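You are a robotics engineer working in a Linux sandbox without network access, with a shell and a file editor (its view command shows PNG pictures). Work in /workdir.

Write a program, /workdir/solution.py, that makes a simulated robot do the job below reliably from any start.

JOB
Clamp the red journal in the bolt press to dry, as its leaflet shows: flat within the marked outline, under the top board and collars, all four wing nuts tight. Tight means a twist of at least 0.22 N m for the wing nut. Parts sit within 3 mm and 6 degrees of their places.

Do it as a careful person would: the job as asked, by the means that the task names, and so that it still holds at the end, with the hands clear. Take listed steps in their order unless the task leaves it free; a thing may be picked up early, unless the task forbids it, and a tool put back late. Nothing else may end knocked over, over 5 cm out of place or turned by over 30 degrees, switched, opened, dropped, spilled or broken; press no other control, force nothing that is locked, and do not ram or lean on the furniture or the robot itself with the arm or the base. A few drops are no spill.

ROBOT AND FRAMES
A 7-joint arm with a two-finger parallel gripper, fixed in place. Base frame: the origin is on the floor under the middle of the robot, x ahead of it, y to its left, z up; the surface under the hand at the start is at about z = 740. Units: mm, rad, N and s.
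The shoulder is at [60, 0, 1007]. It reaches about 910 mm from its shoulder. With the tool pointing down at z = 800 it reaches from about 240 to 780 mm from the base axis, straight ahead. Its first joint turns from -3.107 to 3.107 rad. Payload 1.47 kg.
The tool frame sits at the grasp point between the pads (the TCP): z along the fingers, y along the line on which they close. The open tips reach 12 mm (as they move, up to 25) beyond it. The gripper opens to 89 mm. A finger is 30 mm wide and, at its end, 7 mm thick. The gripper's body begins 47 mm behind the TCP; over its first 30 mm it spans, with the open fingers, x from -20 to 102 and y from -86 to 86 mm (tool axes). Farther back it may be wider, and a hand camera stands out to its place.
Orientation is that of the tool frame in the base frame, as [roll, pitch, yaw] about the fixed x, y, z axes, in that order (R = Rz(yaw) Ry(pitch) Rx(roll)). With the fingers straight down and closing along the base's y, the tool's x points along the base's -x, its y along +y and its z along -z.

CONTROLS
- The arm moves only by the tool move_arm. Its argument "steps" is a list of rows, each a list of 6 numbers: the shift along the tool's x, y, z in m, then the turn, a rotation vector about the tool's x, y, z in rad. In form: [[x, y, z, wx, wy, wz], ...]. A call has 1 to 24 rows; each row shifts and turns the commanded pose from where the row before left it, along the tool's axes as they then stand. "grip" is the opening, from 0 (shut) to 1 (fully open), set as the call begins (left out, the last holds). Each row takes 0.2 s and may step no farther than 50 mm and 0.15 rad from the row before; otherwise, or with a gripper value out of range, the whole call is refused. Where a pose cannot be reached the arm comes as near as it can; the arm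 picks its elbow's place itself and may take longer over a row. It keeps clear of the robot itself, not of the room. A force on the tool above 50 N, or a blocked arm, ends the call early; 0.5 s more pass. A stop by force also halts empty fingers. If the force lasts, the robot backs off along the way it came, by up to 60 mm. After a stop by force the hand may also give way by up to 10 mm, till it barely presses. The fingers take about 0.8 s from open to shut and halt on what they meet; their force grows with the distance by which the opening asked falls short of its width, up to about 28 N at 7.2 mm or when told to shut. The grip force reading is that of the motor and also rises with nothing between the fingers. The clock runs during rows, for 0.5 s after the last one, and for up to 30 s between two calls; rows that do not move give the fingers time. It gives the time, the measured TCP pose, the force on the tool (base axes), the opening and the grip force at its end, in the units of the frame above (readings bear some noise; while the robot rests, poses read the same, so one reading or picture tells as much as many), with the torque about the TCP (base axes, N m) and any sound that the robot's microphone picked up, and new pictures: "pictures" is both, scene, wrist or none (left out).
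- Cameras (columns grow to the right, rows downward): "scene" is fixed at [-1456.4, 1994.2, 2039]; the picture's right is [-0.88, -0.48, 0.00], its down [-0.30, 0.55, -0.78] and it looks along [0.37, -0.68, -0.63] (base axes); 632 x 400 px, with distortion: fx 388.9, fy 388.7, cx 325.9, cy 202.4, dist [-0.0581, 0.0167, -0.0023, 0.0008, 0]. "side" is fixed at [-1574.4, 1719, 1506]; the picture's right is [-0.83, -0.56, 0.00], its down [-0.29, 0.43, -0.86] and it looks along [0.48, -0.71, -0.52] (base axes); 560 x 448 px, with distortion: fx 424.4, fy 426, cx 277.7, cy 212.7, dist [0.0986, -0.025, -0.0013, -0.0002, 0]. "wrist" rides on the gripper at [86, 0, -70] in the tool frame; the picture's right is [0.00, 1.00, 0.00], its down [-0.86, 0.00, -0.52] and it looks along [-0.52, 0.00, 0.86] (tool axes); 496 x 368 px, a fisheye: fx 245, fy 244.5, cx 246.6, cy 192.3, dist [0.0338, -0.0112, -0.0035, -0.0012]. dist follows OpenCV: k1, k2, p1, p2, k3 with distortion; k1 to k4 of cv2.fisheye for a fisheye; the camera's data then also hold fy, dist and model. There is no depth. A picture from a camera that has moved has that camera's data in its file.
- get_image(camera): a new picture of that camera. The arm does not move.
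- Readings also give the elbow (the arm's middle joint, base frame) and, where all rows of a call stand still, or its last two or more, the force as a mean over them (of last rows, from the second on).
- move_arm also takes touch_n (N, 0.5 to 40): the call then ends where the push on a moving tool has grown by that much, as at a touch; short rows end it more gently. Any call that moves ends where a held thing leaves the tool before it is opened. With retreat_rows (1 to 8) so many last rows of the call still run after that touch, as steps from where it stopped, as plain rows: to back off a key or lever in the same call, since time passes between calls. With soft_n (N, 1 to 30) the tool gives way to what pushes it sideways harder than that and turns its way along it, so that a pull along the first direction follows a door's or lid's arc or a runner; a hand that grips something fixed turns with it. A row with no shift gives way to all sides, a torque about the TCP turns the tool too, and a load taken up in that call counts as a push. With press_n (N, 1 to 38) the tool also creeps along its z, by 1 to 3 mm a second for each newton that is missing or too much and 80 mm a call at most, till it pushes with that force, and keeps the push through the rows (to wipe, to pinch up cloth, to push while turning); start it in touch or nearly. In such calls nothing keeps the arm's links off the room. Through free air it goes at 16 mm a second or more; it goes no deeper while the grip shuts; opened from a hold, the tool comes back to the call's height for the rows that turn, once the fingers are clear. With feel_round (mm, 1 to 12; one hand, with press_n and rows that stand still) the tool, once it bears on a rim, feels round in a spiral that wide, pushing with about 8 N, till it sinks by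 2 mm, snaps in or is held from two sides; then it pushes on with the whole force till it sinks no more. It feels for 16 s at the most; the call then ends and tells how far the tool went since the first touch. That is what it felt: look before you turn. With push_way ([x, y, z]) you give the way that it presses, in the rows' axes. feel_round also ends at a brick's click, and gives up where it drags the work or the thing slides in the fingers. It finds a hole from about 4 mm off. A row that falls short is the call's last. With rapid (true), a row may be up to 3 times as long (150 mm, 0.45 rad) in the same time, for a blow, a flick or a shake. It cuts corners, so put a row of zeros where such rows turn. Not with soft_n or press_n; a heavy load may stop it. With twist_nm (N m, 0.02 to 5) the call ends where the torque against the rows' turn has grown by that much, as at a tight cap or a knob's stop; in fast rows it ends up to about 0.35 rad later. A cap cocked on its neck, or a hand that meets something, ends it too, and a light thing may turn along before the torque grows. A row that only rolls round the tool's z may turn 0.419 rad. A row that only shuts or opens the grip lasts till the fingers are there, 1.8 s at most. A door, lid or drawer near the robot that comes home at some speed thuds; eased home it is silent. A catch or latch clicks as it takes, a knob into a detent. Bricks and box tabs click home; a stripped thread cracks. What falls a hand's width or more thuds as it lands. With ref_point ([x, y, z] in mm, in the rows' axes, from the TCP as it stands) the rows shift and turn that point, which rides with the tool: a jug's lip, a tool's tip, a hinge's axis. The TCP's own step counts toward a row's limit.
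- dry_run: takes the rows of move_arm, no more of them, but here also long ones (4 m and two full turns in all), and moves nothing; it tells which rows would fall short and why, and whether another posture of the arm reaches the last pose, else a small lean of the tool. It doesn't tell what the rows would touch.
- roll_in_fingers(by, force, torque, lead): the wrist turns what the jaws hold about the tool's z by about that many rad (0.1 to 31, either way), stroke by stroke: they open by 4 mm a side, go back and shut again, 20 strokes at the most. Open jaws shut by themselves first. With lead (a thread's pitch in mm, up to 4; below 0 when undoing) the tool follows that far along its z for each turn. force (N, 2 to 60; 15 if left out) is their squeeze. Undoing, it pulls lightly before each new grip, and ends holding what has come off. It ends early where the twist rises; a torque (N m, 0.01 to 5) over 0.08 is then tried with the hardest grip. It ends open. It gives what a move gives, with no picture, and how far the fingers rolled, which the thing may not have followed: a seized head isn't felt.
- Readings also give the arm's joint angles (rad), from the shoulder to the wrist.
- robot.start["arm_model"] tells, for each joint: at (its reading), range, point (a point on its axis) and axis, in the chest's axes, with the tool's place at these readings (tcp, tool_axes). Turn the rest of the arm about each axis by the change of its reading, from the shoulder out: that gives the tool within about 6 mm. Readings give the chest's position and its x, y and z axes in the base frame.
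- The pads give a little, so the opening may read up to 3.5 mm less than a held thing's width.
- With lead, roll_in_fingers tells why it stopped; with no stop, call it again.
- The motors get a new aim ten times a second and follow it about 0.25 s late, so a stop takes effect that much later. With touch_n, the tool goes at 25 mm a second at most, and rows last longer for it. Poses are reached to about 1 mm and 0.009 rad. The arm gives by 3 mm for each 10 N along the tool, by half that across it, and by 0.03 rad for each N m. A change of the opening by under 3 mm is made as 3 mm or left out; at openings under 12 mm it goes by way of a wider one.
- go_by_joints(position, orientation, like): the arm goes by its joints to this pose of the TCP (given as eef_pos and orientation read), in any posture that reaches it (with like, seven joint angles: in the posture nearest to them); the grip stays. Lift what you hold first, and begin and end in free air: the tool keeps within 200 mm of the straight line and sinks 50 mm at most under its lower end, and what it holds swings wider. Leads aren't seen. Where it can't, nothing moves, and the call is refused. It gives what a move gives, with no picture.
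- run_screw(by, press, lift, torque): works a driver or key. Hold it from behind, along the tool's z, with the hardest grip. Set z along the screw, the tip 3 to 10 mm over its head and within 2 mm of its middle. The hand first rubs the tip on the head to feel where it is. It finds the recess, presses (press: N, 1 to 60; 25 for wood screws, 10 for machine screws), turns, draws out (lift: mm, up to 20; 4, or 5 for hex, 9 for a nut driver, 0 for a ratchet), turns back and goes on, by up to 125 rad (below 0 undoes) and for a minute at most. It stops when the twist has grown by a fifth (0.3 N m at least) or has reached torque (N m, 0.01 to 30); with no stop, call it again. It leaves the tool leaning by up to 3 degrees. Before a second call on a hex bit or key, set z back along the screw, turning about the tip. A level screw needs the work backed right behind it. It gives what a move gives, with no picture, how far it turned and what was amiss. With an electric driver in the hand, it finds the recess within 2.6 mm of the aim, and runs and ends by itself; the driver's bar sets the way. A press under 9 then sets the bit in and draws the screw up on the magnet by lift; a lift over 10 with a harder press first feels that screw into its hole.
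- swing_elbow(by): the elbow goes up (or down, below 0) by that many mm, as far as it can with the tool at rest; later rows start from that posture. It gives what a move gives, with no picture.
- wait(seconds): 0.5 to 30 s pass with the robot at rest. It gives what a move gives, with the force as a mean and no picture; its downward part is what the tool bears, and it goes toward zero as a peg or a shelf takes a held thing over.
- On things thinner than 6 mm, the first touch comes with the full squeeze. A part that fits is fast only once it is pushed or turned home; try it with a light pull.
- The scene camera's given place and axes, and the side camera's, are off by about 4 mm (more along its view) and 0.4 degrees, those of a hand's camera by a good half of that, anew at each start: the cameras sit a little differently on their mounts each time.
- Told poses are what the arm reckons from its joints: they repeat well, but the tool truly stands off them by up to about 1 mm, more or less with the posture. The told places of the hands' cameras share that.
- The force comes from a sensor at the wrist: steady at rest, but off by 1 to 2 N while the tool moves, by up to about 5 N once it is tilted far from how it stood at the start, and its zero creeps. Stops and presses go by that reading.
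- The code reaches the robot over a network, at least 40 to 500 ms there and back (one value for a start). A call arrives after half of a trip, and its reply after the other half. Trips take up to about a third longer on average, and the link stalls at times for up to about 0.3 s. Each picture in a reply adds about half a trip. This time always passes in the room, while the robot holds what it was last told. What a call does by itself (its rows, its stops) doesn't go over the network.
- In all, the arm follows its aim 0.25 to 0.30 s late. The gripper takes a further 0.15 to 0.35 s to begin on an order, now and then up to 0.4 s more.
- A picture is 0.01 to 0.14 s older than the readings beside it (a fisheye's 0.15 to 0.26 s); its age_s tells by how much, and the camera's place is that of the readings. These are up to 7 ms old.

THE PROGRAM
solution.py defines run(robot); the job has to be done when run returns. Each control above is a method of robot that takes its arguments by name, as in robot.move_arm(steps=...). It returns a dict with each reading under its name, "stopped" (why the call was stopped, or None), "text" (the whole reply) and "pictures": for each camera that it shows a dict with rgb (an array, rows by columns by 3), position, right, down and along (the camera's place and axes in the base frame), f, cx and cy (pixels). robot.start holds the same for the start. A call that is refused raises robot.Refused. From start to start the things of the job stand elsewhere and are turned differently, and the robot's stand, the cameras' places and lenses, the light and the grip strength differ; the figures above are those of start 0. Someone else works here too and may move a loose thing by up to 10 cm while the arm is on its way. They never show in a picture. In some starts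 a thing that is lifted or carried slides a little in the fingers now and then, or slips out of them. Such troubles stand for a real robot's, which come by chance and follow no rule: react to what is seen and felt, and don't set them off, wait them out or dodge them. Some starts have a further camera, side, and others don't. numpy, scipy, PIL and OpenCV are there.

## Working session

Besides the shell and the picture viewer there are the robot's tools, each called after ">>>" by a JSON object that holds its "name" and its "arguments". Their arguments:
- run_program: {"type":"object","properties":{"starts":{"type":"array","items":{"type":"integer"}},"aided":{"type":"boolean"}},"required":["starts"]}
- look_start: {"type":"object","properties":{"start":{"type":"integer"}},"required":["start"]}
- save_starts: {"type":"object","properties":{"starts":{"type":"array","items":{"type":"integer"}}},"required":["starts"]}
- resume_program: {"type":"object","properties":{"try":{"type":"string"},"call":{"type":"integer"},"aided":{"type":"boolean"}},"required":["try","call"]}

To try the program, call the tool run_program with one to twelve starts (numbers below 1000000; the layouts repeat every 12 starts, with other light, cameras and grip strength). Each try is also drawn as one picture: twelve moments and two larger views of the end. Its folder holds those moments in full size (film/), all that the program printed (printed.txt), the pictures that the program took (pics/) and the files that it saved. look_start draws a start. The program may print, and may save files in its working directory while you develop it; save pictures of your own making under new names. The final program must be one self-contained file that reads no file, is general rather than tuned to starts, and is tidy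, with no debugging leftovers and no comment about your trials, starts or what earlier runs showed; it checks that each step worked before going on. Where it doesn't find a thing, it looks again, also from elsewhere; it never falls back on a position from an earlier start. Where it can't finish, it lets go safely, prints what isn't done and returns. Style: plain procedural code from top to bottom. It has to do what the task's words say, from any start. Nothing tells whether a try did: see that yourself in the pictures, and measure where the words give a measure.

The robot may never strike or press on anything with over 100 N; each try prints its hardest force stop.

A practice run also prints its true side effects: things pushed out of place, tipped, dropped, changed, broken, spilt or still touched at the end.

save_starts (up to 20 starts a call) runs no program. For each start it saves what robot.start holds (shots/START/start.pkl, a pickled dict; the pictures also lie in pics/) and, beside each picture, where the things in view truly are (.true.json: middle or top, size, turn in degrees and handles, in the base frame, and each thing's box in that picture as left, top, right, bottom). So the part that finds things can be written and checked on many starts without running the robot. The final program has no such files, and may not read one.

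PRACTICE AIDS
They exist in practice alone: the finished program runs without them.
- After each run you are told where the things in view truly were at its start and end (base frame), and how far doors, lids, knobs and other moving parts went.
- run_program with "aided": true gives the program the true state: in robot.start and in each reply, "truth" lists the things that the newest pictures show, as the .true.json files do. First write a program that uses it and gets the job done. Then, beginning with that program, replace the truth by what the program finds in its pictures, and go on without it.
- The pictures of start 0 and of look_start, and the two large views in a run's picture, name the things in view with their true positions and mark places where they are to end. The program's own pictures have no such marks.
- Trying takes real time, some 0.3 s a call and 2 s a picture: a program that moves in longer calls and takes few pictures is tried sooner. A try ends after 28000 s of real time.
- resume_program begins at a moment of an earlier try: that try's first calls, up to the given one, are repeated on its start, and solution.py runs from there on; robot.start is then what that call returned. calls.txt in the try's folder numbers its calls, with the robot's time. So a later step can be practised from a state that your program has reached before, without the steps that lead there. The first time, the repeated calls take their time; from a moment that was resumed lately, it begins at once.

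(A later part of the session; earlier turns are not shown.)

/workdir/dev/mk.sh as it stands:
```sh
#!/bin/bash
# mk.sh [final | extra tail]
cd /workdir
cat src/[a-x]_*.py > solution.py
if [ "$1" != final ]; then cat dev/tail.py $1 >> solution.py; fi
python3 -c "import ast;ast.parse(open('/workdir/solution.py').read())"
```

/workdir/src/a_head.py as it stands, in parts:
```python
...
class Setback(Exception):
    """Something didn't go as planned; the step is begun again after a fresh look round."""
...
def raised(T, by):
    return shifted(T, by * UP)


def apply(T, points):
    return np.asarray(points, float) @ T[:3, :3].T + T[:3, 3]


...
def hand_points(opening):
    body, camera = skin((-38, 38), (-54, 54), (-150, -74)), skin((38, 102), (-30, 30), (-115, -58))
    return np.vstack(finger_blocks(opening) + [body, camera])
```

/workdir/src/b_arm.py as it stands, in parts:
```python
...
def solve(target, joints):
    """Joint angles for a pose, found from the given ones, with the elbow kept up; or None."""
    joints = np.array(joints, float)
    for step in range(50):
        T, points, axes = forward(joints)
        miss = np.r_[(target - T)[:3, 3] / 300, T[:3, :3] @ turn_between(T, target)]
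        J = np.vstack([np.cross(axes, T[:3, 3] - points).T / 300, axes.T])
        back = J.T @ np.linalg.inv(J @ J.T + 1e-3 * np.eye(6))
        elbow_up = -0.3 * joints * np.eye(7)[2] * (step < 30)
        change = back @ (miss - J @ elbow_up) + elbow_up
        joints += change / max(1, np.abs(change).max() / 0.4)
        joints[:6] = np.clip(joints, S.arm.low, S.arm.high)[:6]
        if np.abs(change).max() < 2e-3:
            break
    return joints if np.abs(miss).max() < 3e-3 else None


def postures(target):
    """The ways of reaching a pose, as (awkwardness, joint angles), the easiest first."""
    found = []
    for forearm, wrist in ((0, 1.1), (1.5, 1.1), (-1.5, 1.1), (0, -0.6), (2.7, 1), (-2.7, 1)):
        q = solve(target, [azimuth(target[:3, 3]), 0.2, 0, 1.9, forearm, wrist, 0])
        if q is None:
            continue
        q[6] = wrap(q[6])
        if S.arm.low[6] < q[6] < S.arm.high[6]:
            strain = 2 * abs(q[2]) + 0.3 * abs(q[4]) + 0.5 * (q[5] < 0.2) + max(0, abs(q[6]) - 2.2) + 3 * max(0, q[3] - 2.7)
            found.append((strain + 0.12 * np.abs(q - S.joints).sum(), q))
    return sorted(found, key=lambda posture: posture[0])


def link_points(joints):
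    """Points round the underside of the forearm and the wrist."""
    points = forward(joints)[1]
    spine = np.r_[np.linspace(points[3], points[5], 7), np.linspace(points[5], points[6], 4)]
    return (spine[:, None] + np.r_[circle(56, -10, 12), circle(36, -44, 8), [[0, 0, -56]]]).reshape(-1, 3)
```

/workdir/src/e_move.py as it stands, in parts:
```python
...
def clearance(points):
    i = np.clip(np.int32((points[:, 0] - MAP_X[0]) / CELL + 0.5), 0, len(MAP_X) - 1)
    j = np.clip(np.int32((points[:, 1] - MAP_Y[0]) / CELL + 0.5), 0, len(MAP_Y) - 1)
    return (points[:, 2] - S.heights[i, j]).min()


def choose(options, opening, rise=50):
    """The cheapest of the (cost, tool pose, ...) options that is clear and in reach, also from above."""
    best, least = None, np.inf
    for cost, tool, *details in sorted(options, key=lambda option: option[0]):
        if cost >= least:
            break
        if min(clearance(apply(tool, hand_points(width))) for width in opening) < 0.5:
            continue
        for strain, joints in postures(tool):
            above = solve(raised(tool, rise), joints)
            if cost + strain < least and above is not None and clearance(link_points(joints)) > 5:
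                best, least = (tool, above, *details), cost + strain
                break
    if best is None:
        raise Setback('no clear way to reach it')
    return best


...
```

```bash
cd /workdir; sed -n '/persist (measure_bench/,$p' runs/011_start0/log.txt | grep -v -E '^  #|^fit_part|^truth $' | cut -c1-230 | head -110
```

```text
persist (measure_bench) -> None cpu1.0
plan_journal  -> (<564.0 76.0 859.6 y-3.2 z-1.00>, [ 0.16  0.17 -0.01  1.95  0.    1.03  0.2 ], (20, 27), 50) cpu0.1
truth journal [565.0, 76.0, 801.0] 176 t90 | nut [531.0, 172.0, 748.0] -68 t90 | nut [594.0, 180.0, 748.0] 38 t90
locate  -> (<563.8 75.5 748.0 y-3.8 z1.00>, 1.23) cpu0.1
plan_journal  -> (<563.8 75.5 859.6 y-3.8 z-1.00>, [ 0.14  0.17  0.01  1.95 -0.    1.03  0.22], (20, 27), 50) cpu0.1
persist (lay_journal) -> None cpu0.8
truth press [549.0, -85.0, 790.0] 12 t0 | journal [549.0, -89.0, 786.0] -168 t0
bolts <549.7 -85.4 773.9 y12.4 z1.00> -> (<547.8 -85.3 773.9 y12.0 z1.00>, 0.76)
locate  -> (<547.4 -88.9 773.9 y11.9 z1.00>, 1.92) cpu0.0
push_journal ([  0. -53.   0.], [ 0 -1  0], 3.47) -> None cpu0.1
truth press [549.0, -85.0, 790.0] 12 t0 | journal [548.0, -85.0, 786.0] -168 t0
bolts <549.8 -85.3 773.9 y12.4 z1.00> -> (<547.5 -85.3 773.9 y11.9 z1.00>, 0.75)
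locate  -> (<546.8 -85.5 773.9 y12.1 z1.00>, 1.87) cpu0.0
persist (square_journal) -> None cpu0.6
plan_board  -> (<546.0 -314.0 785.7 y-152.1 z-1.00>, [-0.57  0.45 -0.01  1.71  0.01  0.98  2.08], (16, 23), 44) cpu0.1
truth board [549.0, -314.0, 762.0] -152 t0
locate  -> (<547.8 -313.6 740.0 y28.4 z1.00>, 0.54) cpu0.0
plan_board  -> (<547.8 -313.6 785.7 y-151.6 z-1.00>, [-0.58  0.45  0.01  1.7  -0.01  0.98  2.08], (16, 23), 44) cpu0.1
truth press [549.0, -85.0, 790.0] 12 t0 | journal [548.0, -85.0, 786.0] -168 t0 | board [546.0, -87.0, 890.0] 12 t1
held moved [2.88 0.54 1.06] [-0.    0.    0.05]
slip_over_bolts  -> True cpu0.0
persist (put_board_on) -> None cpu0.6
truth collar [365.0, 69.0, 746.0] 100 t0
truth collar [380.0, -33.0, 746.0] -26 t0
truth collar [365.0, 69.0, 746.0] 100 t0
truth nut [531.0, 172.0, 748.0] -68 t90 | nut [594.0, 180.0, 748.0] 38 t90 | nut [700.0, 114.0, 748.0] -154 t90 | nut [691.0, 226.0, 748.0] -135 t90
truth press [549.0, -85.0, 790.0] 12 t0 | journal [548.0, -85.0, 786.0] -168 t0 | board [548.0, -85.0, 820.0] 12 t0
find  -> <544.0 -84.0 797.9 y9.9 z1.00> cpu2.0
find_parts  -> (nut<698.0 218.7 748.3 y-133.7 z0.00>, nut<704.1 103.4 748.3 y-153.6 z0.00>, collar<378.0 -33.4 739.9 y0.0 z1.00>, nut<538.7 176.2 748.3 y-67.1 z0.00>, collar<765.9 137.2 739.9 y0.0 z1.00>, collar<363.8 69.8 739.9 y
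truth press [549.0, -85.0, 790.0] 12 t0 | journal [548.0, -85.0, 786.0] -168 t0 | board [548.0, -85.0, 820.0] 12 t0
bolts <544.0 -82.0 773.9 y11.9 z1.00> -> (<547.6 -84.9 773.9 y11.9 z1.00>, 0.77)
truth collar [380.0, -33.0, 746.0] -26 t0 | collar [365.0, 69.0, 746.0] 100 t0
truth nut [594.0, 180.0, 748.0] 38 t90 | nut [691.0, 226.0, 748.0] -135 t90
truth press [549.0, -85.0, 790.0] 12 t0
find  -> <544.0 -84.0 797.9 y6.6 z1.00> cpu2.0
find_parts  -> (collar<378.3 -33.7 739.9 y0.0 z1.00>, nut<697.8 217.5 748.3 y-135.3 z0.00>, collar<363.2 68.8 739.9 y0.0 z1.00>, collar<736.9 62.9 739.9 y0.0 z1.00>, nut<585.8 188.1 748.3 y39.0 z0.00>, nut<703.9 103.8 748.3 y-155.
persist (take_stock) -> None cpu8.4
truth press [549.0, -85.0, 790.0] 12 t0 | journal [548.0, -85.0, 786.0] -168 t0 | board [548.0, -85.0, 820.0] 12 t0
bolts <544.0 -81.0 773.9 y11.9 z1.00> -> (<547.6 -84.6 773.9 y11.9 z1.00>, 0.77)
persist (measure_press) -> ns cpu0.3
plan_part  -> (<378.3 -33.7 767.6 y16.5 z-1.00>, [-0.11 -0.23 -0.    2.76 -0.    0.62 -0.39], (22, 27), 40, mount) cpu0.2
truth collar [380.0, -33.0, 746.0] -26 t0 | collar [365.0, 69.0, 746.0] 100 t0
plan_part  -> (<379.1 -33.0 767.6 y16.6 z-1.00>, [-0.1  -0.23 -0.    2.76 -0.    0.62 -0.39], (22, 27), 40, mount) cpu0.2
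truth press [549.0, -85.0, 790.0] 12 t0 | journal [548.0, -85.0, 786.0] -168 t0 | board [548.0, -85.0, 820.0] 12 t0 | collar [629.0, -19.0, 885.0] -16 t0
bolts <547.6 -84.6 773.9 y11.9 z1.00> -> (<548.5 -85.1 773.9 y11.9 z1.00>, 0.82)
slip_over_bolts  -> True cpu0.0
persist (put_collar_on, 0) -> None cpu1.0
plan_part  -> (<733.3 69.8 770.6 y-62.2 z-0.70>, [ 0.3   0.82  0.01  1.42 -0.99  1.02  1.99], (13, 29), 40, fetch) cpu0.8
truth collar [738.0, 62.0, 746.0] 89 t0 | nut [700.0, 114.0, 748.0] -154 t90
plan_part  -> (<733.3 68.2 770.6 y-62.3 z-0.70>, [ 0.31  0.82  0.    1.42 -0.98  1.02  1.99], (13, 29), 40, fetch) cpu0.3
plan_part  -> (<480.5 300.3 767.6 y-77.0 z-1.00>, [ 0.61  0.35  0.01  2.04 -0.01  0.76  1.97], (22, 27), 40, mount) cpu0.8
truth collar [480.0, 300.0, 746.0] 105 t0
plan_part  -> (<478.4 298.5 767.6 y-77.0 z-1.00>, [ 0.61  0.34  0.01  2.05 -0.01  0.75  1.97], (22, 27), 40, mount) cpu0.8
truth collar [365.0, 69.0, 746.0] 100 t0
truth nut [594.0, 180.0, 748.0] 38 t90 | nut [700.0, 114.0, 748.0] -154 t90
find  -> <546.0 -82.0 797.9 y11.5 z1.00> cpu2.5
find_parts  -> (nut<703.7 102.7 748.3 y-154.9 z0.00>, collar<364.0 68.5 739.9 y0.0 z1.00>, collar<766.2 136.9 739.9 y0.0 z1.00>, nut<585.7 187.4 748.3 y40.5 z0.00>, collar<542.1 150.7 739.9 y0.0 z1.00>, nut<540.1 178.8 748.3 y-72.
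truth press [549.0, -85.0, 790.0] 12 t0 | journal [548.0, -85.0, 786.0] -168 t0 | board [548.0, -85.0, 820.0] 12 t0
bolts <544.0 -82.0 773.9 y11.1 z1.00> -> (<547.5 -84.7 773.9 y12.0 z1.00>, 0.83)
plan_part  -> (<543.5 148.0 770.8 y-61.6 z-0.96>, [ 0.38  0.3   0.01  2.11 -0.45  0.75  1.8 ], (13, 29), 32, fetch) cpu0.1
truth collar [543.0, 152.0, 749.0] -37 t16 | nut [532.0, 176.0, 748.0] -67 t90 | nut [594.0, 180.0, 748.0] 38 t90
plan_part  -> (<543.0 147.9 770.8 y-61.6 z-0.96>, [ 0.38  0.3   0.01  2.11 -0.45  0.75  1.8 ], (13, 29), 32, fetch) cpu0.1
truth collar [365.0, 69.0, 746.0] 100 t0
truth nut [532.0, 176.0, 748.0] -67 t90 | nut [594.0, 180.0, 748.0] 38 t90 | nut [700.0, 114.0, 748.0] -154 t90 | nut [691.0, 226.0, 748.0] -135 t90
truth press [549.0, -85.0, 790.0] 12 t0 | journal [548.0, -85.0, 786.0] -168 t0 | board [548.0, -85.0, 820.0] 12 t0 | collar [632.0, -19.0, 820.0] -16 t0
find  -> <546.0 -84.0 797.9 y11.5 z1.00> cpu2.3
find_parts  -> (nut<697.1 217.9 748.3 y-136.4 z0.00>, nut<703.7 103.6 748.3 y-154.8 z0.00>, collar<765.8 137.7 739.9 y0.0 z1.00>, nut<539.7 180.0 748.3 y-68.3 z0.00>, collar<363.8 69.3 739.9 y0.0 z1.00>, nut<585.4 188.9 748.3 y36.
truth press [549.0, -85.0, 790.0] 12 t0 | journal [548.0, -85.0, 786.0] -168 t0 | board [548.0, -85.0, 820.0] 12 t0
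bolts <544.0 -82.0 773.9 y11.1 z1.00> -> (<547.4 -84.9 773.9 y11.9 z1.00>, 0.83)
plan_part  -> (<758.2 136.2 770.6 y11.0 z-0.70>, [ 0.19  0.72  0.    1.86 -0.   -0.24  0.  ], (13, 29), 40, fetch) cpu1.6
truth collar [767.0, 137.0, 746.0] 74 t0 | nut [700.0, 114.0, 748.0] -154 t90
plan_part  -> (<759.8 135.5 770.6 y11.0 z-0.70>, [ 0.19  0.73  0.    1.85 -0.   -0.24  0.  ], (13, 29), 40, fetch) cpu0.9
plan_part  -> (<480.0 299.8 767.6 y35.5 z-1.00>, [ 0.62  0.34 -0.    2.04  0.    0.76 -0.  ], (22, 27), 40, mount) cpu0.7
truth collar [481.0, 300.0, 746.0] 102 t0
plan_part  -> (<479.3 299.8 767.6 y35.6 z-1.00>, [ 0.62  0.34 -0.    2.04  0.    0.76 -0.  ], (22, 27), 40, mount) cpu0.7
truth press [549.0, -85.0, 790.0] 12 t0 | journal [548.0, -85.0, 786.0] -168 t0 | board [548.0, -85.0, 820.0] 12 t0 | collar [467.0, -151.0, 885.0] 47 t0
bolts <547.4 -84.9 773.9 y11.9 z1.00> -> (<548.6 -85.5 773.9 y11.9 z1.00>, 0.73)
slip_over_bolts  -> True cpu0.0
persist (put_collar_on, 1) -> None cpu62.3
plan_part  -> (<363.8 69.3 767.6 y12.9 z-1.00>, [ 0.22 -0.27 -0.    2.79 -0.    0.62 -0.  ], (22, 27), 40, mount) cpu0.6
truth collar [365.0, 69.0, 746.0] 100 t0
plan_part  -> (<364.7 69.7 767.6 y12.9 z-1.00>, [ 0.22 -0.26 -0.    2.79 -0.    0.62 -0.  ], (22, 27), 40, mount) cpu0.6
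truth press [549.0, -85.0, 790.0] 12 t0 | journal [548.0, -85.0, 786.0] -168 t0 | board [548.0, -85.0, 820.0] 12 t0 | collar [632.0, -19.0, 820.0] -16 t0 | collar [651.0, -114.0, 885.0] 76 t0
bolts <548.6 -85.5 773.9 y11.9 z1.00> -> (<548.6 -85.8 773.9 y11.9 z1.00>, 0.75)
slip_over_bolts  -> True cpu0.0
persist (put_collar_on, 2) -> None cpu1.8
plan_part SETBACK no clear way to grasp the collar
truth collar [598.0, 322.0, 746.0] -46 t0 | nut [594.0, 180.0, 748.0] 38 t90 | nut [691.0, 226.0, 748.0] -135 t90
truth press [549.0, -85.0, 790.0] 12 t0 | journal [548.0, -85.0, 786.0] -168 t0 | board [548.0, -85.0, 820.0] 12 t0 | collar [632.0, -19.0, 820.0] -16 t0
find  -> <544.0 -84.0 797.9 y4.9 z1.00> cpu2.4
find_parts  -> (collar<651.7 -113.2 813.9 y0.0 z1.00>, collar<465.8 -152.6 813.9 y0.0 z1.00>, nut<698.0 217.8 748.3 y-135.1 z0.00>, nut<703.5 104.0 748.3 y-155.5 z0.00>, nut<586.1 187.8 748.3 y38.9 z0.00>, nut<539.8 180.6 748.3 y-
truth press [549.0, -85.0, 790.0] 12 t0 | journal [548.0, -85.0, 786.0] -168 t0 | board [548.0, -85.0, 820.0] 12 t0 | collar [652.0, -113.0, 820.0] 76 t0 | collar [468.0, -152.0, 820.0] 46 t0
bolts <548.0 -81.0 773.9 y11.1 z1.00> -> (<547.7 -84.6 773.9 y12.1 z1.00>, 0.84)
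plan_part SETBACK no clear way to grasp the collar
truth collar [598.0, 322.0, 746.0] -46 t0
truth nut [594.0, 180.0, 748.0] 38 t90 | nut [700.0, 114.0, 748.0] -154 t90
truth collar [652.0, -113.0, 820.0] 76 t0
truth collar [468.0, -152.0, 820.0] 46 t0
find  -> <546.0 -82.0 797.9 y11.5 z1.00> cpu2.3
find_parts  -> (nut<703.9 103.2 748.3 y-154.4 z0.00>, nut<585.6 187.8 748.3 y39.7 z0.00>, nut<540.6 179.0 748.3 y-70.4 z0.00>, nut<697.4 218.1 748.3 y-135.0 z0.00>, collar<594.8 323.0 739.9 y0.0 z1.00>) cpu1.1
truth press [549.0, -85.0, 790.0] 12 t0 | journal [548.0, -85.0, 786.0] -168 t0 | board [548.0, -85.0, 820.0] 12 t0 | collar [652.0, -113.0, 820.0] 76 t0 | collar [468.0, -152.0, 820.0] 46 t0
bolts <548.0 -81.0 773.9 y11.1 z1.00> -> (<547.8 -84.7 773.9 y12.1 z1.00>, 0.85)
plan_part SETBACK no clear way to grasp the collar
REFUSED go_by_joints it found no way there; nothing moved
truth collar [468.0, -152.0, 820.0] 46 t0
truth nut [532.0, 176.0, 748.0] -67 t90 | nut [594.0, 180.0, 748.0] 38 t90 | nut [700.0, 114.0, 748.0] -154 t90 | nut [691.0, 226.0, 748.0] -135 t90
truth press [549.0, -85.0, 790.0] 12 t0 | journal [548.0, -85.0, 786.0] -168 t0 | board [548.0, -85.0, 820.0] 12 t0 | collar [632.0, -19.0, 820.0] -16 t0 | collar [652.0, -113.0, 820.0] 76 t0
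find  -> <546.0 -84.0 797.9 y13.1 z1.00> cpu2.7
find_parts  -> (nut<698.0 218.5 748.3 y-134.1 z0.00>, nut<704.2 103.5 748.3 y-154.0 z0.00>, nut<540.2 179.7 748.3 y-70.1 z0.00>, nut<585.5 189.1 748.3 y37.3 z0.00>, collar<593.9 321.3 739.9 y0.0 z1.00>) cpu1.3
truth press [549.0, -85.0, 790.0] 12 t0 | journal [548.0, -85.0, 786.0] -168 t0 | board [548.0, -85.0, 820.0] 12 t0 | collar [652.0, -113.0, 820.0] 76 t0 | collar [468.0, -152.0, 820.0] 46 t0
```

```bash
cd /workdir; sed -n '/persist (put_board_on/,/find  ->/p' runs/011_start0/log.txt | cut -c1-200 | head -22; echo ....; sed -n '/persist (measure_press/,/persist (put_collar_on, 1/p' runs/011_start0/log.txt | grep -v -E '^fit_part|^truth $|look_from' | cut -c1-210 | head -85
```

```text
persist (put_board_on) -> None cpu0.6
  #92 160.9 open_to<survey<take_stock n1 (grip=0.00) [550.1, -84.1, 888.9] y11.8 F[0.1, -0.3, 0.1] Tz0.01 w0.0/22  
  #93 162.2 move_to<travel<look_from n2  [550.2, -84.3, 934.4] y11.8 F[0.0, 0.1, 0.1] Tz0.01 w0.0/22  
  #94 164.0 swing_to<travel<look_from n0  [377.4, 110.2, 1035.0] y0.1 F[-0.1, 0.1, -0.1] Tz0.01 w0.0/21 q[ 0.39 -0.73  0.01  2.55 -0.13  1.04  0.45] 
  #95 164.9 look<look<look_from n1  [377.9, 109.9, 1035.2] y0.1 F[-0.1, 0.1, 0.0] Tz0.0 w0.0/22  
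truth collar [365.0, 69.0, 746.0] 100 t0
  #96 166.6 open_to<recover n1 (grip=0.13) [377.9, 109.9, 1035.2] y0.1 F[-0.1, 0.0, -0.2] Tz0.01 w11.9/0  
  #97 167.7 move_to<recover n2  [377.7, 110.1, 1075.8] y0.1 F[0.0, 0.2, 0.3] Tz0.01 w11.9/0  
  #98 169.2 open_to<survey<take_stock n1 (grip=0.00) [377.8, 110.2, 1075.5] y0.1 F[-0.1, 0.1, -0.1] Tz0.0 w0.0/23  
  #99 171.2 swing_to<travel<look_from n0  [367.8, -109.8, 1035.8] y-0.1 F[0.1, 0.2, 0.2] Tz-0.01 w0.0/23 q[-0.4  -0.76 -0.01  2.57  0.13  1.07 -0.46] 
  #100 172.1 look<look<look_from n1  [367.9, -109.8, 1035.7] y-0.1 F[-0.1, 0.2, -0.1] Tz0.0 w0.0/23  
truth collar [380.0, -33.0, 746.0] -26 t0
  #101 174.2 swing_to<travel<look_from n0  [370.8, 152.6, 1035.6] y17.4 F[0.2, 0.0, 0.2] Tz0.01 w0.0/23 q[ 0.45 -0.7   0.03  2.54 -0.04  1.01  0.19] 
  #102 175.1 look<look<look_from n1  [370.7, 151.9, 1035.5] y17.4 F[0.1, -0.1, 0.2] Tz0.01 w0.0/22  
truth collar [365.0, 69.0, 746.0] 100 t0
  #103 177.1 swing_to<travel<look_from n0  [630.2, 157.5, 1025.6] y17.4 F[0.2, -0.1, 0.1] Tz0.03 w0.0/22 q[ 0.3   0.05 -0.04  2.    0.05  0.59 -0.07] 
  #104 178.0 look<look<look_from n1  [629.8, 157.7, 1025.6] y17.4 F[0.1, -0.1, 0.0] Tz0.02 w0.0/22  
truth nut [531.0, 172.0, 748.0] -68 t90 | nut [594.0, 180.0, 748.0] 38 t90 | nut [700.0, 114.0, 748.0] -154 t90 | nut [691.0, 226.0, 748.0] -135 t90
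  #105 180.4 swing_to<travel<look_from n0  [628.1, -108.5, 1025.1] y0.1 F[0.2, 0.0, 0.1] Tz0.01 w0.0/23 q[ 0.04  0.02 -0.25  2.04  0.19  0.6  -0.34] 
  #106 182.1 move_to<travel<look_from n1  [627.5, -110.8, 1024.9] y0.1 F[0.0, 0.0, -0.1] Tz0.01 w0.0/22  
  #107 183.0 look<look<look_from n1  [627.6, -110.7, 1025.0] y0.1 F[0.0, 0.1, 0.0] Tz0.0 w0.0/22  
truth press [549.0, -85.0, 790.0] 12 t0 | journal [548.0, -85.0, 786.0] -168 t0 | board [548.0, -85.0, 820.0] 12 t0
....
persist (measure_press) -> ns cpu0.3
plan_part  -> (<378.3 -33.7 767.6 y16.5 z-1.00>, [-0.11 -0.23 -0.    2.76 -0.    0.62 -0.39], (22, 27), 40, mount) cpu0.2
  #131 226.1 open_to<pick_up<take_part n1 (grip=0.45) [547.9, -125.7, 933.7] y96.3 F[0.4, 0.2, 0.4] Tz0.01 w40.0/0  
  #132 228.8 swing_to<travel<pick_up n0  [378.1, -34.1, 934.5] y16.4 F[0.2, 0.2, 0.2] Tz0.01 w40.0/0 q[-0.1  -0.48 -0.    2.6  -0.    1.03 -0.39] 
  #133 230.3 move_to<travel<pick_up n4  [377.8, -32.9, 822.7] y16.5 F[0.0, 0.6, 0.0] Tz0.01 w40.0/0  
  #134 231.3 look<look<pick_up n1  [377.7, -32.9, 822.4] y16.5 F[0.4, 0.3, 0.1] Tz0.01 w40.0/0  
truth collar [380.0, -33.0, 746.0] -26 t0 | collar [365.0, 69.0, 746.0] 100 t0
plan_part  -> (<379.1 -33.0 767.6 y16.6 z-1.00>, [-0.1  -0.23 -0.    2.76 -0.    0.62 -0.39], (22, 27), 40, mount) cpu0.2
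  #135 232.8 settle_at<pick_up<take_part n2  [378.9, -33.2, 797.5] y16.5 F[0.2, 0.3, 0.2] Tz0.01 w40.0/0  
  #136 235.1 feel_to<pick_up<take_part n8 (touch_n=4) [379.8, -33.1, 767.7] y16.5 F[0.2, 0.1, 0.1] Tz0.01 w40.0/0  
  #137 236.3 settle_at<pick_up<take_part n2  [378.9, -33.6, 768.2] y16.8 F[0.1, 0.2, 0.2] Tz0.01 w40.0/0  
  #138 237.5 settle_at<pick_up<take_part n2  [378.9, -32.1, 768.1] y16.4 F[0.3, 0.0, 0.3] Tz0.0 w40.0/0  
  #139 238.6 settle_at<pick_up<take_part n2  [379.1, -33.3, 766.7] y16.9 F[0.1, 0.3, -0.2] Tz0.01 w40.0/0  
  #140 240.1 shut<pick_up<take_part n1 (grip=0.00) [379.1, -33.2, 766.7] y16.9 F[0.1, 0.2, 0.1] Tz0.01 w24.1/28  
  #141 241.7 move_to<pick_up<take_part n4  [379.1, -33.4, 811.6] y16.9 F[0.3, 0.4, -0.1] Tz0.0 w24.1/28  
  #142 243.6 move_to<travel<aim_at_bolt n4  [379.3, -33.0, 937.3] y16.9 F[0.3, 0.1, 0.2] Tz0.0 w24.1/28  
  #143 245.5 swing_to<travel<aim_at_bolt n0  [629.9, -17.8, 936.4] y26.9 F[0.0, 0.1, 0.1] Tz0.01 w24.1/28 q[-0.05  0.36  0.02  1.66 -0.01  1.12 -0.5 ] 
  #144 246.4 move_to<travel<aim_at_bolt n1  [629.5, -19.0, 906.4] y26.8 F[0.2, 0.0, 0.7] Tz-0.01 w24.1/28  
  #145 247.3 look<look<aim_at_bolt n1  [628.7, -18.6, 906.0] y26.8 F[0.3, 0.2, 0.1] Tz0.0 w24.1/28  
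truth press [549.0, -85.0, 790.0] 12 t0 | journal [548.0, -85.0, 786.0] -168 t0 | board [548.0, -85.0, 820.0] 12 t0 | collar [629.0, -19.0, 885.0] -16 t0
bolts <547.6 -84.6 773.9 y11.9 z1.00> -> (<548.5 -85.1 773.9 y11.9 z1.00>, 0.82)
  #146 248.8 settle_at<slip_over_bolts<put_collar_on n3  [630.7, -19.0, 872.3] y26.8 F[0.1, 0.3, 0.2] Tz0.01 w24.1/28  
  #147 253.1 feel_to<slip_over_bolts<put_collar_on n18 (touch_n=4) [631.3, -19.1, 840.8] y26.8 F[-0.9, 0.5, 3.7] Tz0.01 w24.1/28  
slip_over_bolts  -> True cpu0.0
  #148 254.4 open_to<let_go<put_collar_on n1 (grip=0.45) [631.3, -19.1, 838.7] y26.8 F[0.3, 0.4, 0.1] Tz0.0 w40.0/0  
  #149 255.7 move_to<let_go<put_collar_on n3  [631.1, -18.4, 883.2] y26.9 F[0.1, 0.3, 0.1] Tz0.01 w40.0/0  
persist (put_collar_on, 0) -> None cpu1.0
plan_part  -> (<733.3 69.8 770.6 y-62.2 z-0.70>, [ 0.3   0.82  0.01  1.42 -0.99  1.02  1.99], (13, 29), 40, fetch) cpu0.8
  #150 257.4 open_to<pick_up<take_part n1 (grip=0.45) [631.3, -18.5, 883.1] y26.8 F[0.2, 0.2, 0.2] Tz0.01 w40.0/0  
  #151 258.9 move_to<travel<pick_up n3  [581.2, -16.9, 935.3] y26.9 F[0.2, 0.2, 0.1] Tz0.01 w40.0/0  
  #152 262.5 swing_to<travel<pick_up n0  [683.4, 64.8, 937.4] y-62.0 F[0.1, 0.2, -0.1] Tz-0.02 w40.0/0 q[ 0.36  0.48 -0.03  1.64 -0.91  1.09  1.9 ] 
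  #153 264.2 move_to<travel<pick_up n4  [733.4, 69.2, 825.8] y-62.4 F[-0.1, 0.2, -0.3] Tz0.0 w40.0/0  
  #154 265.1 look<look<pick_up n1  [733.3, 69.4, 826.2] y-62.4 F[-0.1, 0.2, -0.1] Tz0.0 w40.0/0  
truth collar [738.0, 62.0, 746.0] 89 t0 | nut [700.0, 114.0, 748.0] -154 t90
plan_part  -> (<733.3 68.2 770.6 y-62.3 z-0.70>, [ 0.31  0.82  0.    1.42 -0.98  1.02  1.99], (13, 29), 40, fetch) cpu0.3
  #155 266.9 settle_at<pick_up<take_part n3  [733.3, 68.3, 800.1] y-62.4 F[-0.1, 0.4, 0.0] Tz-0.01 w40.0/0  
  #156 268.0 settle_at<pick_up<take_part n2  [733.5, 68.2, 801.2] y-62.4 F[0.0, 0.5, -0.1] Tz-0.02 w40.0/0  
  #157 269.1 settle_at<pick_up<take_part n2  [733.6, 68.4, 800.2] y-61.9 F[-0.1, 0.3, -0.2] Tz0.0 w40.0/0  
  #158 271.4 feel_to<pick_up<take_part n8 (touch_n=4) [733.8, 68.1, 770.2] y-62.4 F[0.0, 0.4, 0.0] Tz-0.02 w40.0/0  
  #159 272.5 settle_at<pick_up<take_part n2  [733.2, 68.7, 770.4] y-62.3 F[0.2, 0.2, -0.1] Tz-0.03 w40.0/0  
  #160 273.6 settle_at<pick_up<take_part n2  [732.7, 67.4, 770.3] y-62.3 F[0.0, 0.4, -0.2] Tz-0.02 w40.0/0  
  #161 274.7 settle_at<pick_up<take_part n2  [733.1, 68.8, 770.7] y-62.3 F[-0.1, 0.5, 0.1] Tz-0.01 w40.0/0  
  #162 276.2 shut<pick_up<take_part n1 (grip=0.00) [733.2, 68.9, 771.0] y-62.9 F[0.4, 0.4, 0.4] Tz-0.02 w22.3/28  
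  #163 277.7 move_to<pick_up<take_part n4  [733.3, 68.3, 816.0] y-62.3 F[-0.2, 0.2, -0.5] Tz0.01 w22.3/28  
  #164 308.1 move_to<travel<set_down n4  [733.2, 68.8, 940.7] y-62.3 F[-0.1, 0.5, -0.3] Tz-0.01 w22.3/28  
  #165 309.8 swing_to<travel<set_down n0  [474.0, 306.5, 940.4] y-50.3 F[-0.3, 0.1, -0.1] Tz0.02 w22.3/28 q[ 0.93  0.31  0.02  1.85 -0.8   1.33  2.17] 
  #166 311.3 move_to<travel<set_down n4  [475.3, 306.7, 820.6] y-50.4 F[-0.3, 0.0, -0.2] Tz0.04 w22.3/28  
  #167 312.4 move_to<set_down<put_aside n2  [474.3, 306.4, 784.8] y-50.4 F[-0.1, 0.4, -0.1] Tz-0.01 w22.3/28  
  #168 315.6 feel_to<set_down<put_aside n14 (touch_n=3) [474.9, 306.8, 770.9] y-50.4 F[0.0, 0.5, 0.2] Tz-0.02 w22.3/28  stopped in row 13: the force on the tool changed by as much as was asked; t
  #169 316.9 feel_to<set_down<put_aside n5 (touch_n=3) [475.1, 306.7, 770.9] y-50.4 F[-0.1, 0.5, 0.3] Tz-0.03 w22.3/28  stopped in row 3: the force on the tool changed by as much as was asked; th
  #170 318.4 open_to<let_go<set_down n1 (grip=0.45) [475.1, 306.7, 770.9] y-50.4 F[0.0, 0.4, -0.1] Tz-0.03 w39.6/0  
  #171 319.7 move_to<let_go<set_down n3  [475.0, 306.1, 815.9] y-50.4 F[-0.3, 0.2, -0.2] Tz0.01 w39.6/0  
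plan_part  -> (<480.5 300.3 767.6 y-77.0 z-1.00>, [ 0.61  0.35  0.01  2.04 -0.01  0.76  1.97], (22, 27), 40, mount) cpu0.8
  #172 321.5 open_to<pick_up<take_part n1 (grip=0.45) [474.9, 306.4, 816.0] y-50.4 F[-0.3, 0.2, -0.1] Tz0.02 w39.6/0  
  #173 323.0 move_to<travel<pick_up n4  [474.0, 307.1, 937.2] y-50.6 F[-0.3, 0.5, -0.1] Tz-0.01 w39.6/0  
  #174 324.8 swing_to<travel<pick_up n0  [480.4, 299.8, 934.2] y-76.7 F[0.2, 0.2, 0.1] Tz0.01 w39.6/0 q[ 0.62  0.18  0.    1.91 -0.    1.05  1.96] 
  #175 326.3 move_to<travel<pick_up n4  [481.4, 301.2, 822.7] y-77.2 F[0.3, 0.5, 0.2] Tz0.01 w39.6/0  
  #176 327.2 look<look<pick_up n1  [480.9, 300.9, 822.7] y-77.2 F[0.1, 0.3, 0.3] Tz0.01 w39.6/0  
truth collar [480.0, 300.0, 746.0] 105 t0
plan_part  -> (<478.4 298.5 767.6 y-77.0 z-1.00>, [ 0.61  0.34  0.01  2.05 -0.01  0.75  1.97], (22, 27), 40, mount) cpu0.8
  #177 329.5 settle_at<pick_up<take_part n3  [478.2, 298.3, 797.8] y-77.2 F[0.3, 0.4, 0.2] Tz0.01 w39.6/0  
  #178 331.8 feel_to<pick_up<take_part n8 (touch_n=4) [478.3, 298.8, 767.6] y-76.7 F[0.1, 0.2, 0.0] Tz0.01 w39.6/0  
  #179 332.9 settle_at<pick_up<take_part n2  [478.3, 298.5, 767.5] y-76.7 F[0.3, 0.4, 0.2] Tz0.0 w39.6/0  
  #180 334.2 shut<pick_up<take_part n1 (grip=0.00) [478.3, 298.5, 767.5] y-77.2 F[0.2, 0.4, 0.2] Tz0.0 w24.1/28  
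  #181 335.8 move_to<pick_up<take_part n4  [478.5, 298.6, 812.2] y-77.2 F[0.5, 0.4, 0.2] Tz0.01 w24.1/28  
  #182 337.7 move_to<travel<aim_at_bolt n4  [477.9, 298.0, 937.1] y-77.2 F[0.3, 0.3, 0.1] Tz0.01 w24.1/28  
  #183 339.3 swing_to<travel<aim_at_bolt n0  [532.0, 33.3, 941.2] y-109.3 F[2.4, -11.4, 1.8] Tz0.01 w0.0/23 q[ 0.31  0.04 -0.24  2.08  0.01  1.03  1.98] the held thing left the tool; the commanded pose is now t
  #184 340.6 open_to<recover n1 (grip=0.13) [530.0, 53.5, 939.8] y-107.2 F[0.2, 0.4, 0.2] Tz0.01 w11.9/0  
  #185 341.8 move_to<recover n2  [528.8, 53.1, 980.1] y-107.2 F[0.2, 0.1, 0.1] Tz0.01 w11.9/0  
  #186 343.3 open_to<survey<take_stock n1 (grip=0.00) [529.0, 53.1, 980.3] y-107.2 F[0.3, 0.2, 0.0] Tz0.0 w0.0/22  
truth collar [365.0, 69.0, 746.0] 100 t0
truth nut [594.0, 180.0, 748.0] 38 t90 | nut [700.0, 114.0, 748.0] -154 t90
find  -> <546.0 -82.0 797.9 y11.5 z1.00> cpu2.5
find_parts  -> (nut<703.7 102.7 748.3 y-154.9 z0.00>, collar<364.0 68.5 739.9 y0.0 z1.00>, collar<766.2 136.9 739.9 y0.0 z1.00>, nut<585.7 187.4 748.3 y40.5 z0.00>, collar<542.1 150.7 739.9 y0.0 z1.00>, nut<540
truth press [549.0, -85.0, 790.0] 12 t0 | journal [548.0, -85.0, 786.0] -168 t0 | board [548.0, -85.0, 820.0] 12 t0
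bolts <544.0 -82.0 773.9 y11.1 z1.00> -> (<547.5 -84.7 773.9 y12.0 z1.00>, 0.83)
plan_part  -> (<543.5 148.0 770.8 y-61.6 z-0.96>, [ 0.38  0.3   0.01  2.11 -0.45  0.75  1.8 ], (13, 29), 32, fetch) cpu0.1
  #202 371.9 open_to<pick_up<take_part n1 (grip=0.36) [553.4, -123.4, 933.4] y101.3 F[0.2, 0.3, -0.1] Tz0.01 w32.0/0  
  #203 377.0 swing_to<travel<pick_up n0  [543.1, 148.5, 938.3] y-61.5 F[0.4, 0.5, -0.1] Tz-0.02 w32.0/0 q[ 0.35  0.13  0.07  2.   -0.37  1.02  1.69] 
  #204 378.5 move_to<travel<pick_up n4  [544.3, 148.4, 826.1] y-61.7 F[0.5, 0.9, 0.1] Tz-0.02 w32.0/0  
  #205 379.4 look<look<pick_up n1  [544.0, 148.0, 825.8] y-61.7 F[0.1, 0.6, 0.1] Tz-0.01 w32.0/0  
truth collar [543.0, 152.0, 749.0] -37 t16 | nut [532.0, 176.0, 748.0] -67 t90 | nut [594.0, 180.0, 748.0] 38 t90
plan_part  -> (<543.0 147.9 770.8 y-61.6 z-0.96>, [ 0.38  0.3   0.01  2.11 -0.45  0.75  1.8 ], (13, 29), 32, fetch) cpu0.1
  #206 380.9 settle_at<pick_up<take_part n2  [542.6, 148.0, 800.5] y-61.7 F[0.4, 0.6, 0.0] Tz-0.01 w32.0/0  
  #207 383.2 feel_to<pick_up<take_part n8 (touch_n=4) [543.1, 147.6, 771.4] y-61.6 F[0.2, 0.5, 0.1] Tz-0.01 w32.0/0  
```

```bash
cd /workdir; grep -E '^  #(20[8-9]|21[0-4]) ' runs/011_start0/log.txt | cut -c1-260; grep 'held thing left' runs/011_start0/log.txt | cut -c1-400; cat runs/011_start0/printed.txt | head -5; grep -n -i -E 'slip|drop' runs/011_start0/calls.txt | head
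```

```text
  #208 384.3 settle_at<pick_up<take_part n2  [543.1, 147.6, 770.3] y-61.6 F[0.3, 0.8, -0.1] Tz-0.02 w32.0/0  
  #209 385.4 settle_at<pick_up<take_part n2  [542.6, 148.4, 771.3] y-61.5 F[0.4, 0.4, 0.1] Tz-0.02 w32.0/0  
  #210 386.5 settle_at<pick_up<take_part n2  [543.0, 147.3, 770.2] y-61.6 F[0.1, 0.4, -0.1] Tz-0.01 w32.0/0  
  #211 387.8 shut<pick_up<take_part n1 (grip=0.00) [543.0, 147.4, 770.4] y-61.6 F[0.2, 0.4, 0.1] Tz-0.01 w22.3/28  
  #212 389.5 move_to<pick_up<take_part n4  [543.1, 147.9, 816.1] y-61.6 F[0.1, 0.4, -0.3] Tz-0.01 w22.3/28  
  #213 395.8 move_to<travel<set_down n4  [542.1, 146.9, 939.3] y-61.6 F[-0.1, 0.5, -0.6] Tz-0.01 w22.3/28  
  #214 397.9 swing_to<travel<set_down n0  [482.9, 301.0, 939.7] y6.8 F[0.1, 0.5, -0.2] Tz-0.01 w22.3/28 q[ 0.49  0.03  0.18  2.18 -0.25  0.69  0.72] 
  #183 339.3 swing_to<travel<aim_at_bolt n0  [532.0, 33.3, 941.2] y-109.3 F[2.4, -11.4, 1.8] Tz0.01 w0.0/23 q[ 0.31  0.04 -0.24  2.08  0.01  1.03  1.98] the held thing left the tool; the commanded pose is now the measured one heard: thud
  #215 399.4 move_to<travel<set_down n4  [483.8, 299.7, 821.1] y6.8 F[0.2, 0.4, -0.2] Tz-0.01 w0.0/23  stopped in row 4: the held thing left the tool; the commanded pose is now t heard: thud
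Setback: no way there.
Setback: the collar slipped out of the fingers.
Setback: the collar slipped out of the fingers.
Setback: no clear way to grasp the collar.
Setback: no clear way to grasp the collar.
```

View /workdir/runs/011_start0/film.png

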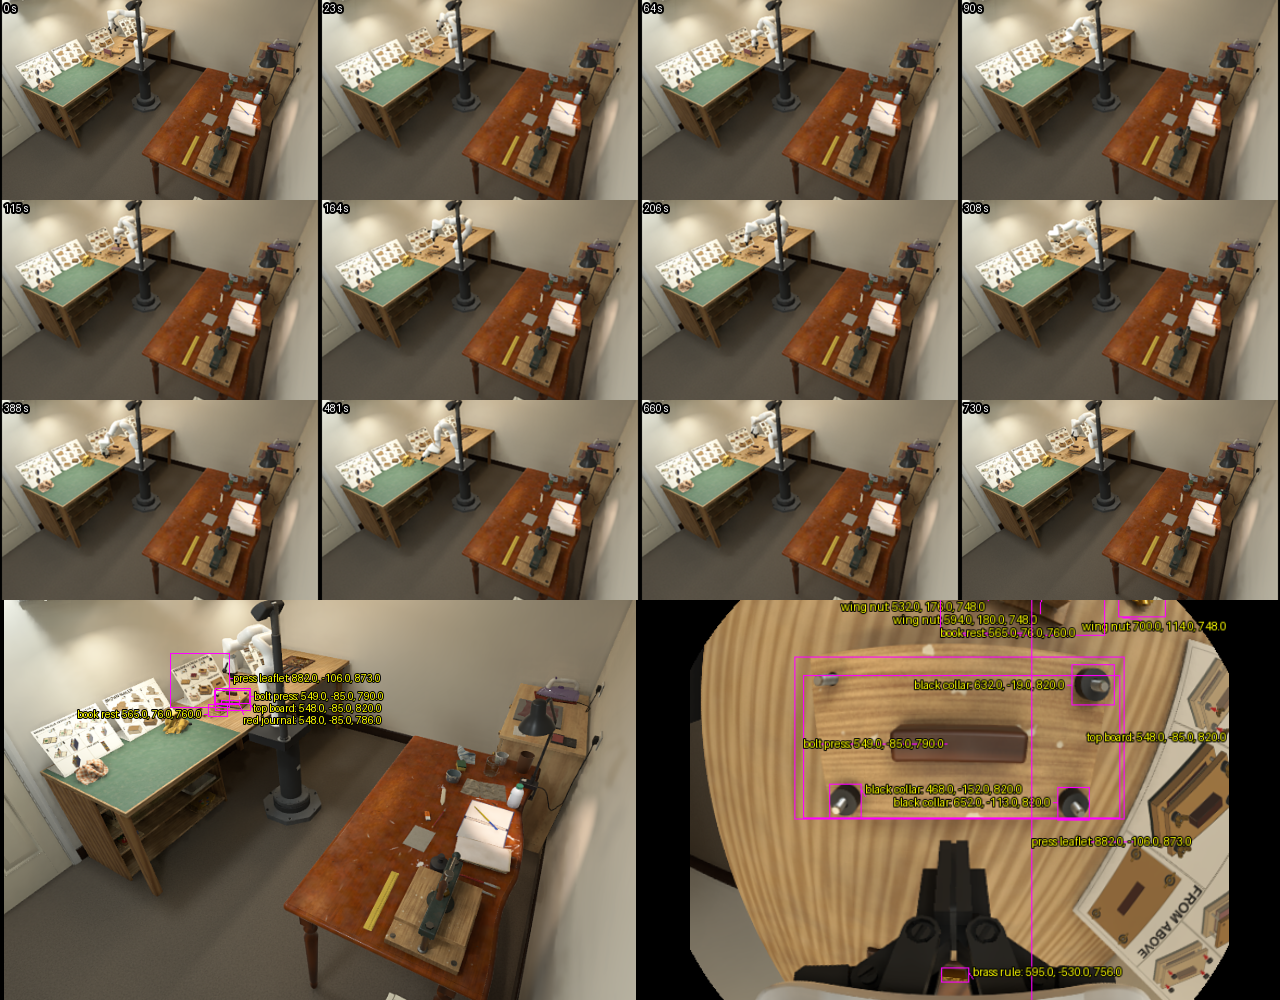

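```bash
cd /workdir; cat > dev/sub.py <<'E'
def sub(f,a,b):
    f='/workdir/src/'+f; s=open(f).read(); assert s.count(a)==1,(f,a,s.count(a)); open(f,'w').write(s.replace(a,b))
E
python3 - <<'E'
exec(open('/workdir/dev/sub.py').read())
sub('b_arm.py','''        if np.abs(change).max() < 2e-3:
            break
''','''        if np.abs(np.r_[miss, change]).max() < 2e-3:
            break
''')
sub('e_move.py','''    best, least = None, np.inf
    for cost, tool, *details in sorted(options, key=lambda option: option[0]):
        if cost >= least:
            break
        if min(clearance(apply(tool, hand_points(width))) for width in opening) < 0.5:
            continue
        for strain, joints in postures(tool):
            above = solve(raised(tool, rise), joints)
            if cost + strain < least and above is not None and clearance(link_points(joints)) > 5:
                best, least = (tool, above, *details), cost + strain
                break
    if best is None:
        raise Setback('no clear way to reach it')
    return best
''','''    found = []
    for cost, tool, *details in sorted(options, key=lambda option: option[0]):
        if min(clearance(apply(tool, hand_points(width))) for width in opening) < 0.5:
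            continue
        for strain, joints in postures(tool):
            above = solve(raised(tool, rise), joints)
            if above is not None and clearance(link_points(joints)) > 5:
                found.append((cost + strain, (tool, above, *details)))
                break
        if len(found) == 15 or found and cost > min(total for total, _ in found):
            break
    if not found:
        raise Setback('no clear way to reach it')
    return min(found, key=lambda option: option[0])[1]
''')
E
dev/mk.sh
```

```text
(no output)
```

>>> {"name": "run_program", "arguments": {"starts": [1,3], "aided": true}}

```text
start 1: the program ran to its end; ended at 1470 s after 866 calls; force stops 0; side effects: none; picture: runs/012_start1/film.png
truly, at the start (base frame, mm): bolt press middle [597.0, -28.0, 790.0], turned -89.0 degrees; red journal middle [620.0, 154.0, 801.0], turned -177.0 degrees; top board middle [526.0, -283.0, 762.0], turned 174.0 degrees; black collar middle [781.0, 238.0, 746.0], turned -29.0 degrees; black collar middle [710.0, 88.0, 746.0], turned 89.0 degrees; black collar middle [483.0, -92.0, 746.0], turned 126.0 degrees; black collar middle [730.0, -58.0, 746.0], turned 78.0 degrees; wing nut middle [405.0, 156.0, 748.0], turned 140.0 degrees; wing nut middle [382.0, 71.0, 748.0], turned -99.0 degrees; wing nut middle [790.0, 111.0, 748.0], turned 156.0 degrees; wing nut middle [495.0, 79.0, 748.0], turned 95.0 degrees; letter e type middle [555.0, -480.0, 756.0], turned -86.0 degrees; letter y type middle [555.0, -534.0, 756.0], turned -90.0 degrees; brass rule middle [645.0, -430.0, 756.0], turned 0.0 degrees; letter a type middle [623.0, -480.0, 756.0], turned -88.0 degrees; letter d type middle [555.0, -588.0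, 756.0], turned -90.0 degrees
truly, at the end (base frame, mm): bolt press middle [596.0, -28.0, 790.0], turned -89.0 degrees; red journal middle [597.0, -26.0, 786.0], turned 91.0 degrees; top board middle [597.0, -28.0, 820.0], turned -89.0 degrees; black collar middle [643.0, 67.0, 821.0], turned -41.0 degrees; black collar middle [550.0, -122.0, 820.0], turned 77.0 degrees; black collar middle [646.0, -122.0, 820.0], turned 130.0 degrees; black collar middle [548.0, 66.0, 821.0], turned 92.0 degrees; wing nut middle [547.0, 66.0, 838.0], turned -74.0 degrees; wing nut middle [645.0, -121.0, 837.0], turned 30.0 degrees; wing nut middle [550.0, -122.0, 837.0], turned -123.0 degrees; wing nut middle [350.0, 535.0, 751.0], turned 83.0 degrees; book rest middle [620.0, 154.0, 760.0], turned -87.0 degrees; press leaflet middle [931.0, -10.0, 873.0], turned -90.0 degrees; brass rule middle [645.0, -430.0, 756.0], turned 0.0 degrees
Setback: the fingers didn't close on the nut.
Setback: the fingers didn't close on the nut.
Setback: the nut isn't where it was.
Setback: the fingers didn't close on the nut.
Setback: the press isn't where it was.
Setback: the press isn't where it was.
Setback: the press isn't where it was.
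Setback: the press isn't where it was.
Setback: the press isn't where it was.
Traceback (most recent call last):
  File "solution.py", line 1334, in run
    try: _run(_Robot(robot))
         ~~~~^^^^^^^^^^^^^^^
  File "solution.py", line 1267, in run
    persist(start_nut, bolt)
    ~~~~~~~^^^^^^^^^^^^^^^^^
  File "solution.py", line 1307, in w
    try: r = fn(*a, **k)
             ~~^^^^^^^^^
  File "solution.py", line 1241, in persist
    raise Setback('too many setbacks')
<run_path>.Setback: too many setbacks

start 3: the program ran to its end; ended at 1214 s after 590 calls; force stops 0; side effects: none; picture: runs/012_start3/film.png
truly, at the start (base frame, mm): bolt press middle [539.0, -161.0, 790.0], turned -173.0 degrees; red journal middle [528.0, 35.0, 801.0], turned 157.0 degrees; top board middle [530.0, -391.0, 762.0], turned -146.0 degrees; black collar middle [363.0, -99.0, 746.0], turned -9.0 degrees; black collar middle [377.0, 17.0, 746.0], turned 144.0 degrees; black collar middle [706.0, -52.0, 746.0], turned -149.0 degrees; black collar middle [704.0, -109.0, 746.0], turned -123.0 degrees; wing nut middle [693.0, 8.0, 748.0], turned -21.0 degrees; wing nut middle [635.0, -50.0, 748.0], turned -176.0 degrees; wing nut middle [575.0, 168.0, 748.0], turned -113.0 degrees; wing nut middle [731.0, 123.0, 748.0], turned 144.0 degrees; book rest middle [528.0, 35.0, 760.0], turned -113.0 degrees; press leaflet middle [863.0, -126.0, 873.0], turned -91.0 degrees
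truly, at the end (base frame, mm): bolt press middle [539.0, -161.0, 790.0], turned -172.0 degrees; red journal middle [540.0, -161.0, 786.0], turned -172.0 degrees; top board middle [539.0, -160.0, 821.0], turned -173.0 degrees; black collar middle [400.0, -280.0, 746.0], turned -31.0 degrees; black collar middle [440.0, -126.0, 823.0], turned 128.0 degrees; black collar middle [638.0, -196.0, 820.0], turned 158.0 degrees; wing nut middle [542.0, -212.0, 826.0], turned 169.0 degrees; book rest middle [528.0, 35.0, 760.0], turned -113.0 degrees; brass rule middle [595.0, -580.0, 756.0], turned 0.0 degrees; letter e type middle [505.0, -630.0, 756.0], turned -86.0 degrees; letter a type middle [573.0, -630.0, 756.0], turned -88.0 degrees; press leaflet middle [863.0, -126.0, 873.0], turned -91.0 degrees; type tray middle [610.0, -660.0, 746.0], turned -90.0 degrees; letter y type middle [505.0, -684.0, 756.0], turned -90.0 degrees; letter g type middle [573.0, -684.0, 756.0], turned -95.0 degrees
Setback: the fingers didn't close on the nut.
Setback: the fingers didn't close on the nut.
Setback: the fingers didn't close on the nut.
Setback: the fingers didn't close on the nut.
Setback: the bolt isn't where it was.
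Setback: the nut isn't where it was.
Traceback (most recent call last):
  File "solution.py", line 1334, in run
    try: _run(_Robot(robot))
         ~~~~^^^^^^^^^^^^^^^
  File "solution.py", line 1267, in run
    persist(start_nut, bolt)
    ~~~~~~~^^^^^^^^^^^^^^^^^
  File "solution.py", line 1307, in w
    try: r = fn(*a, **k)
             ~~^^^^^^^^^
  File "solution.py", line 1241, in persist
    raise Setback('too many setbacks')
<run_path>.Setback: too many setbacks
```

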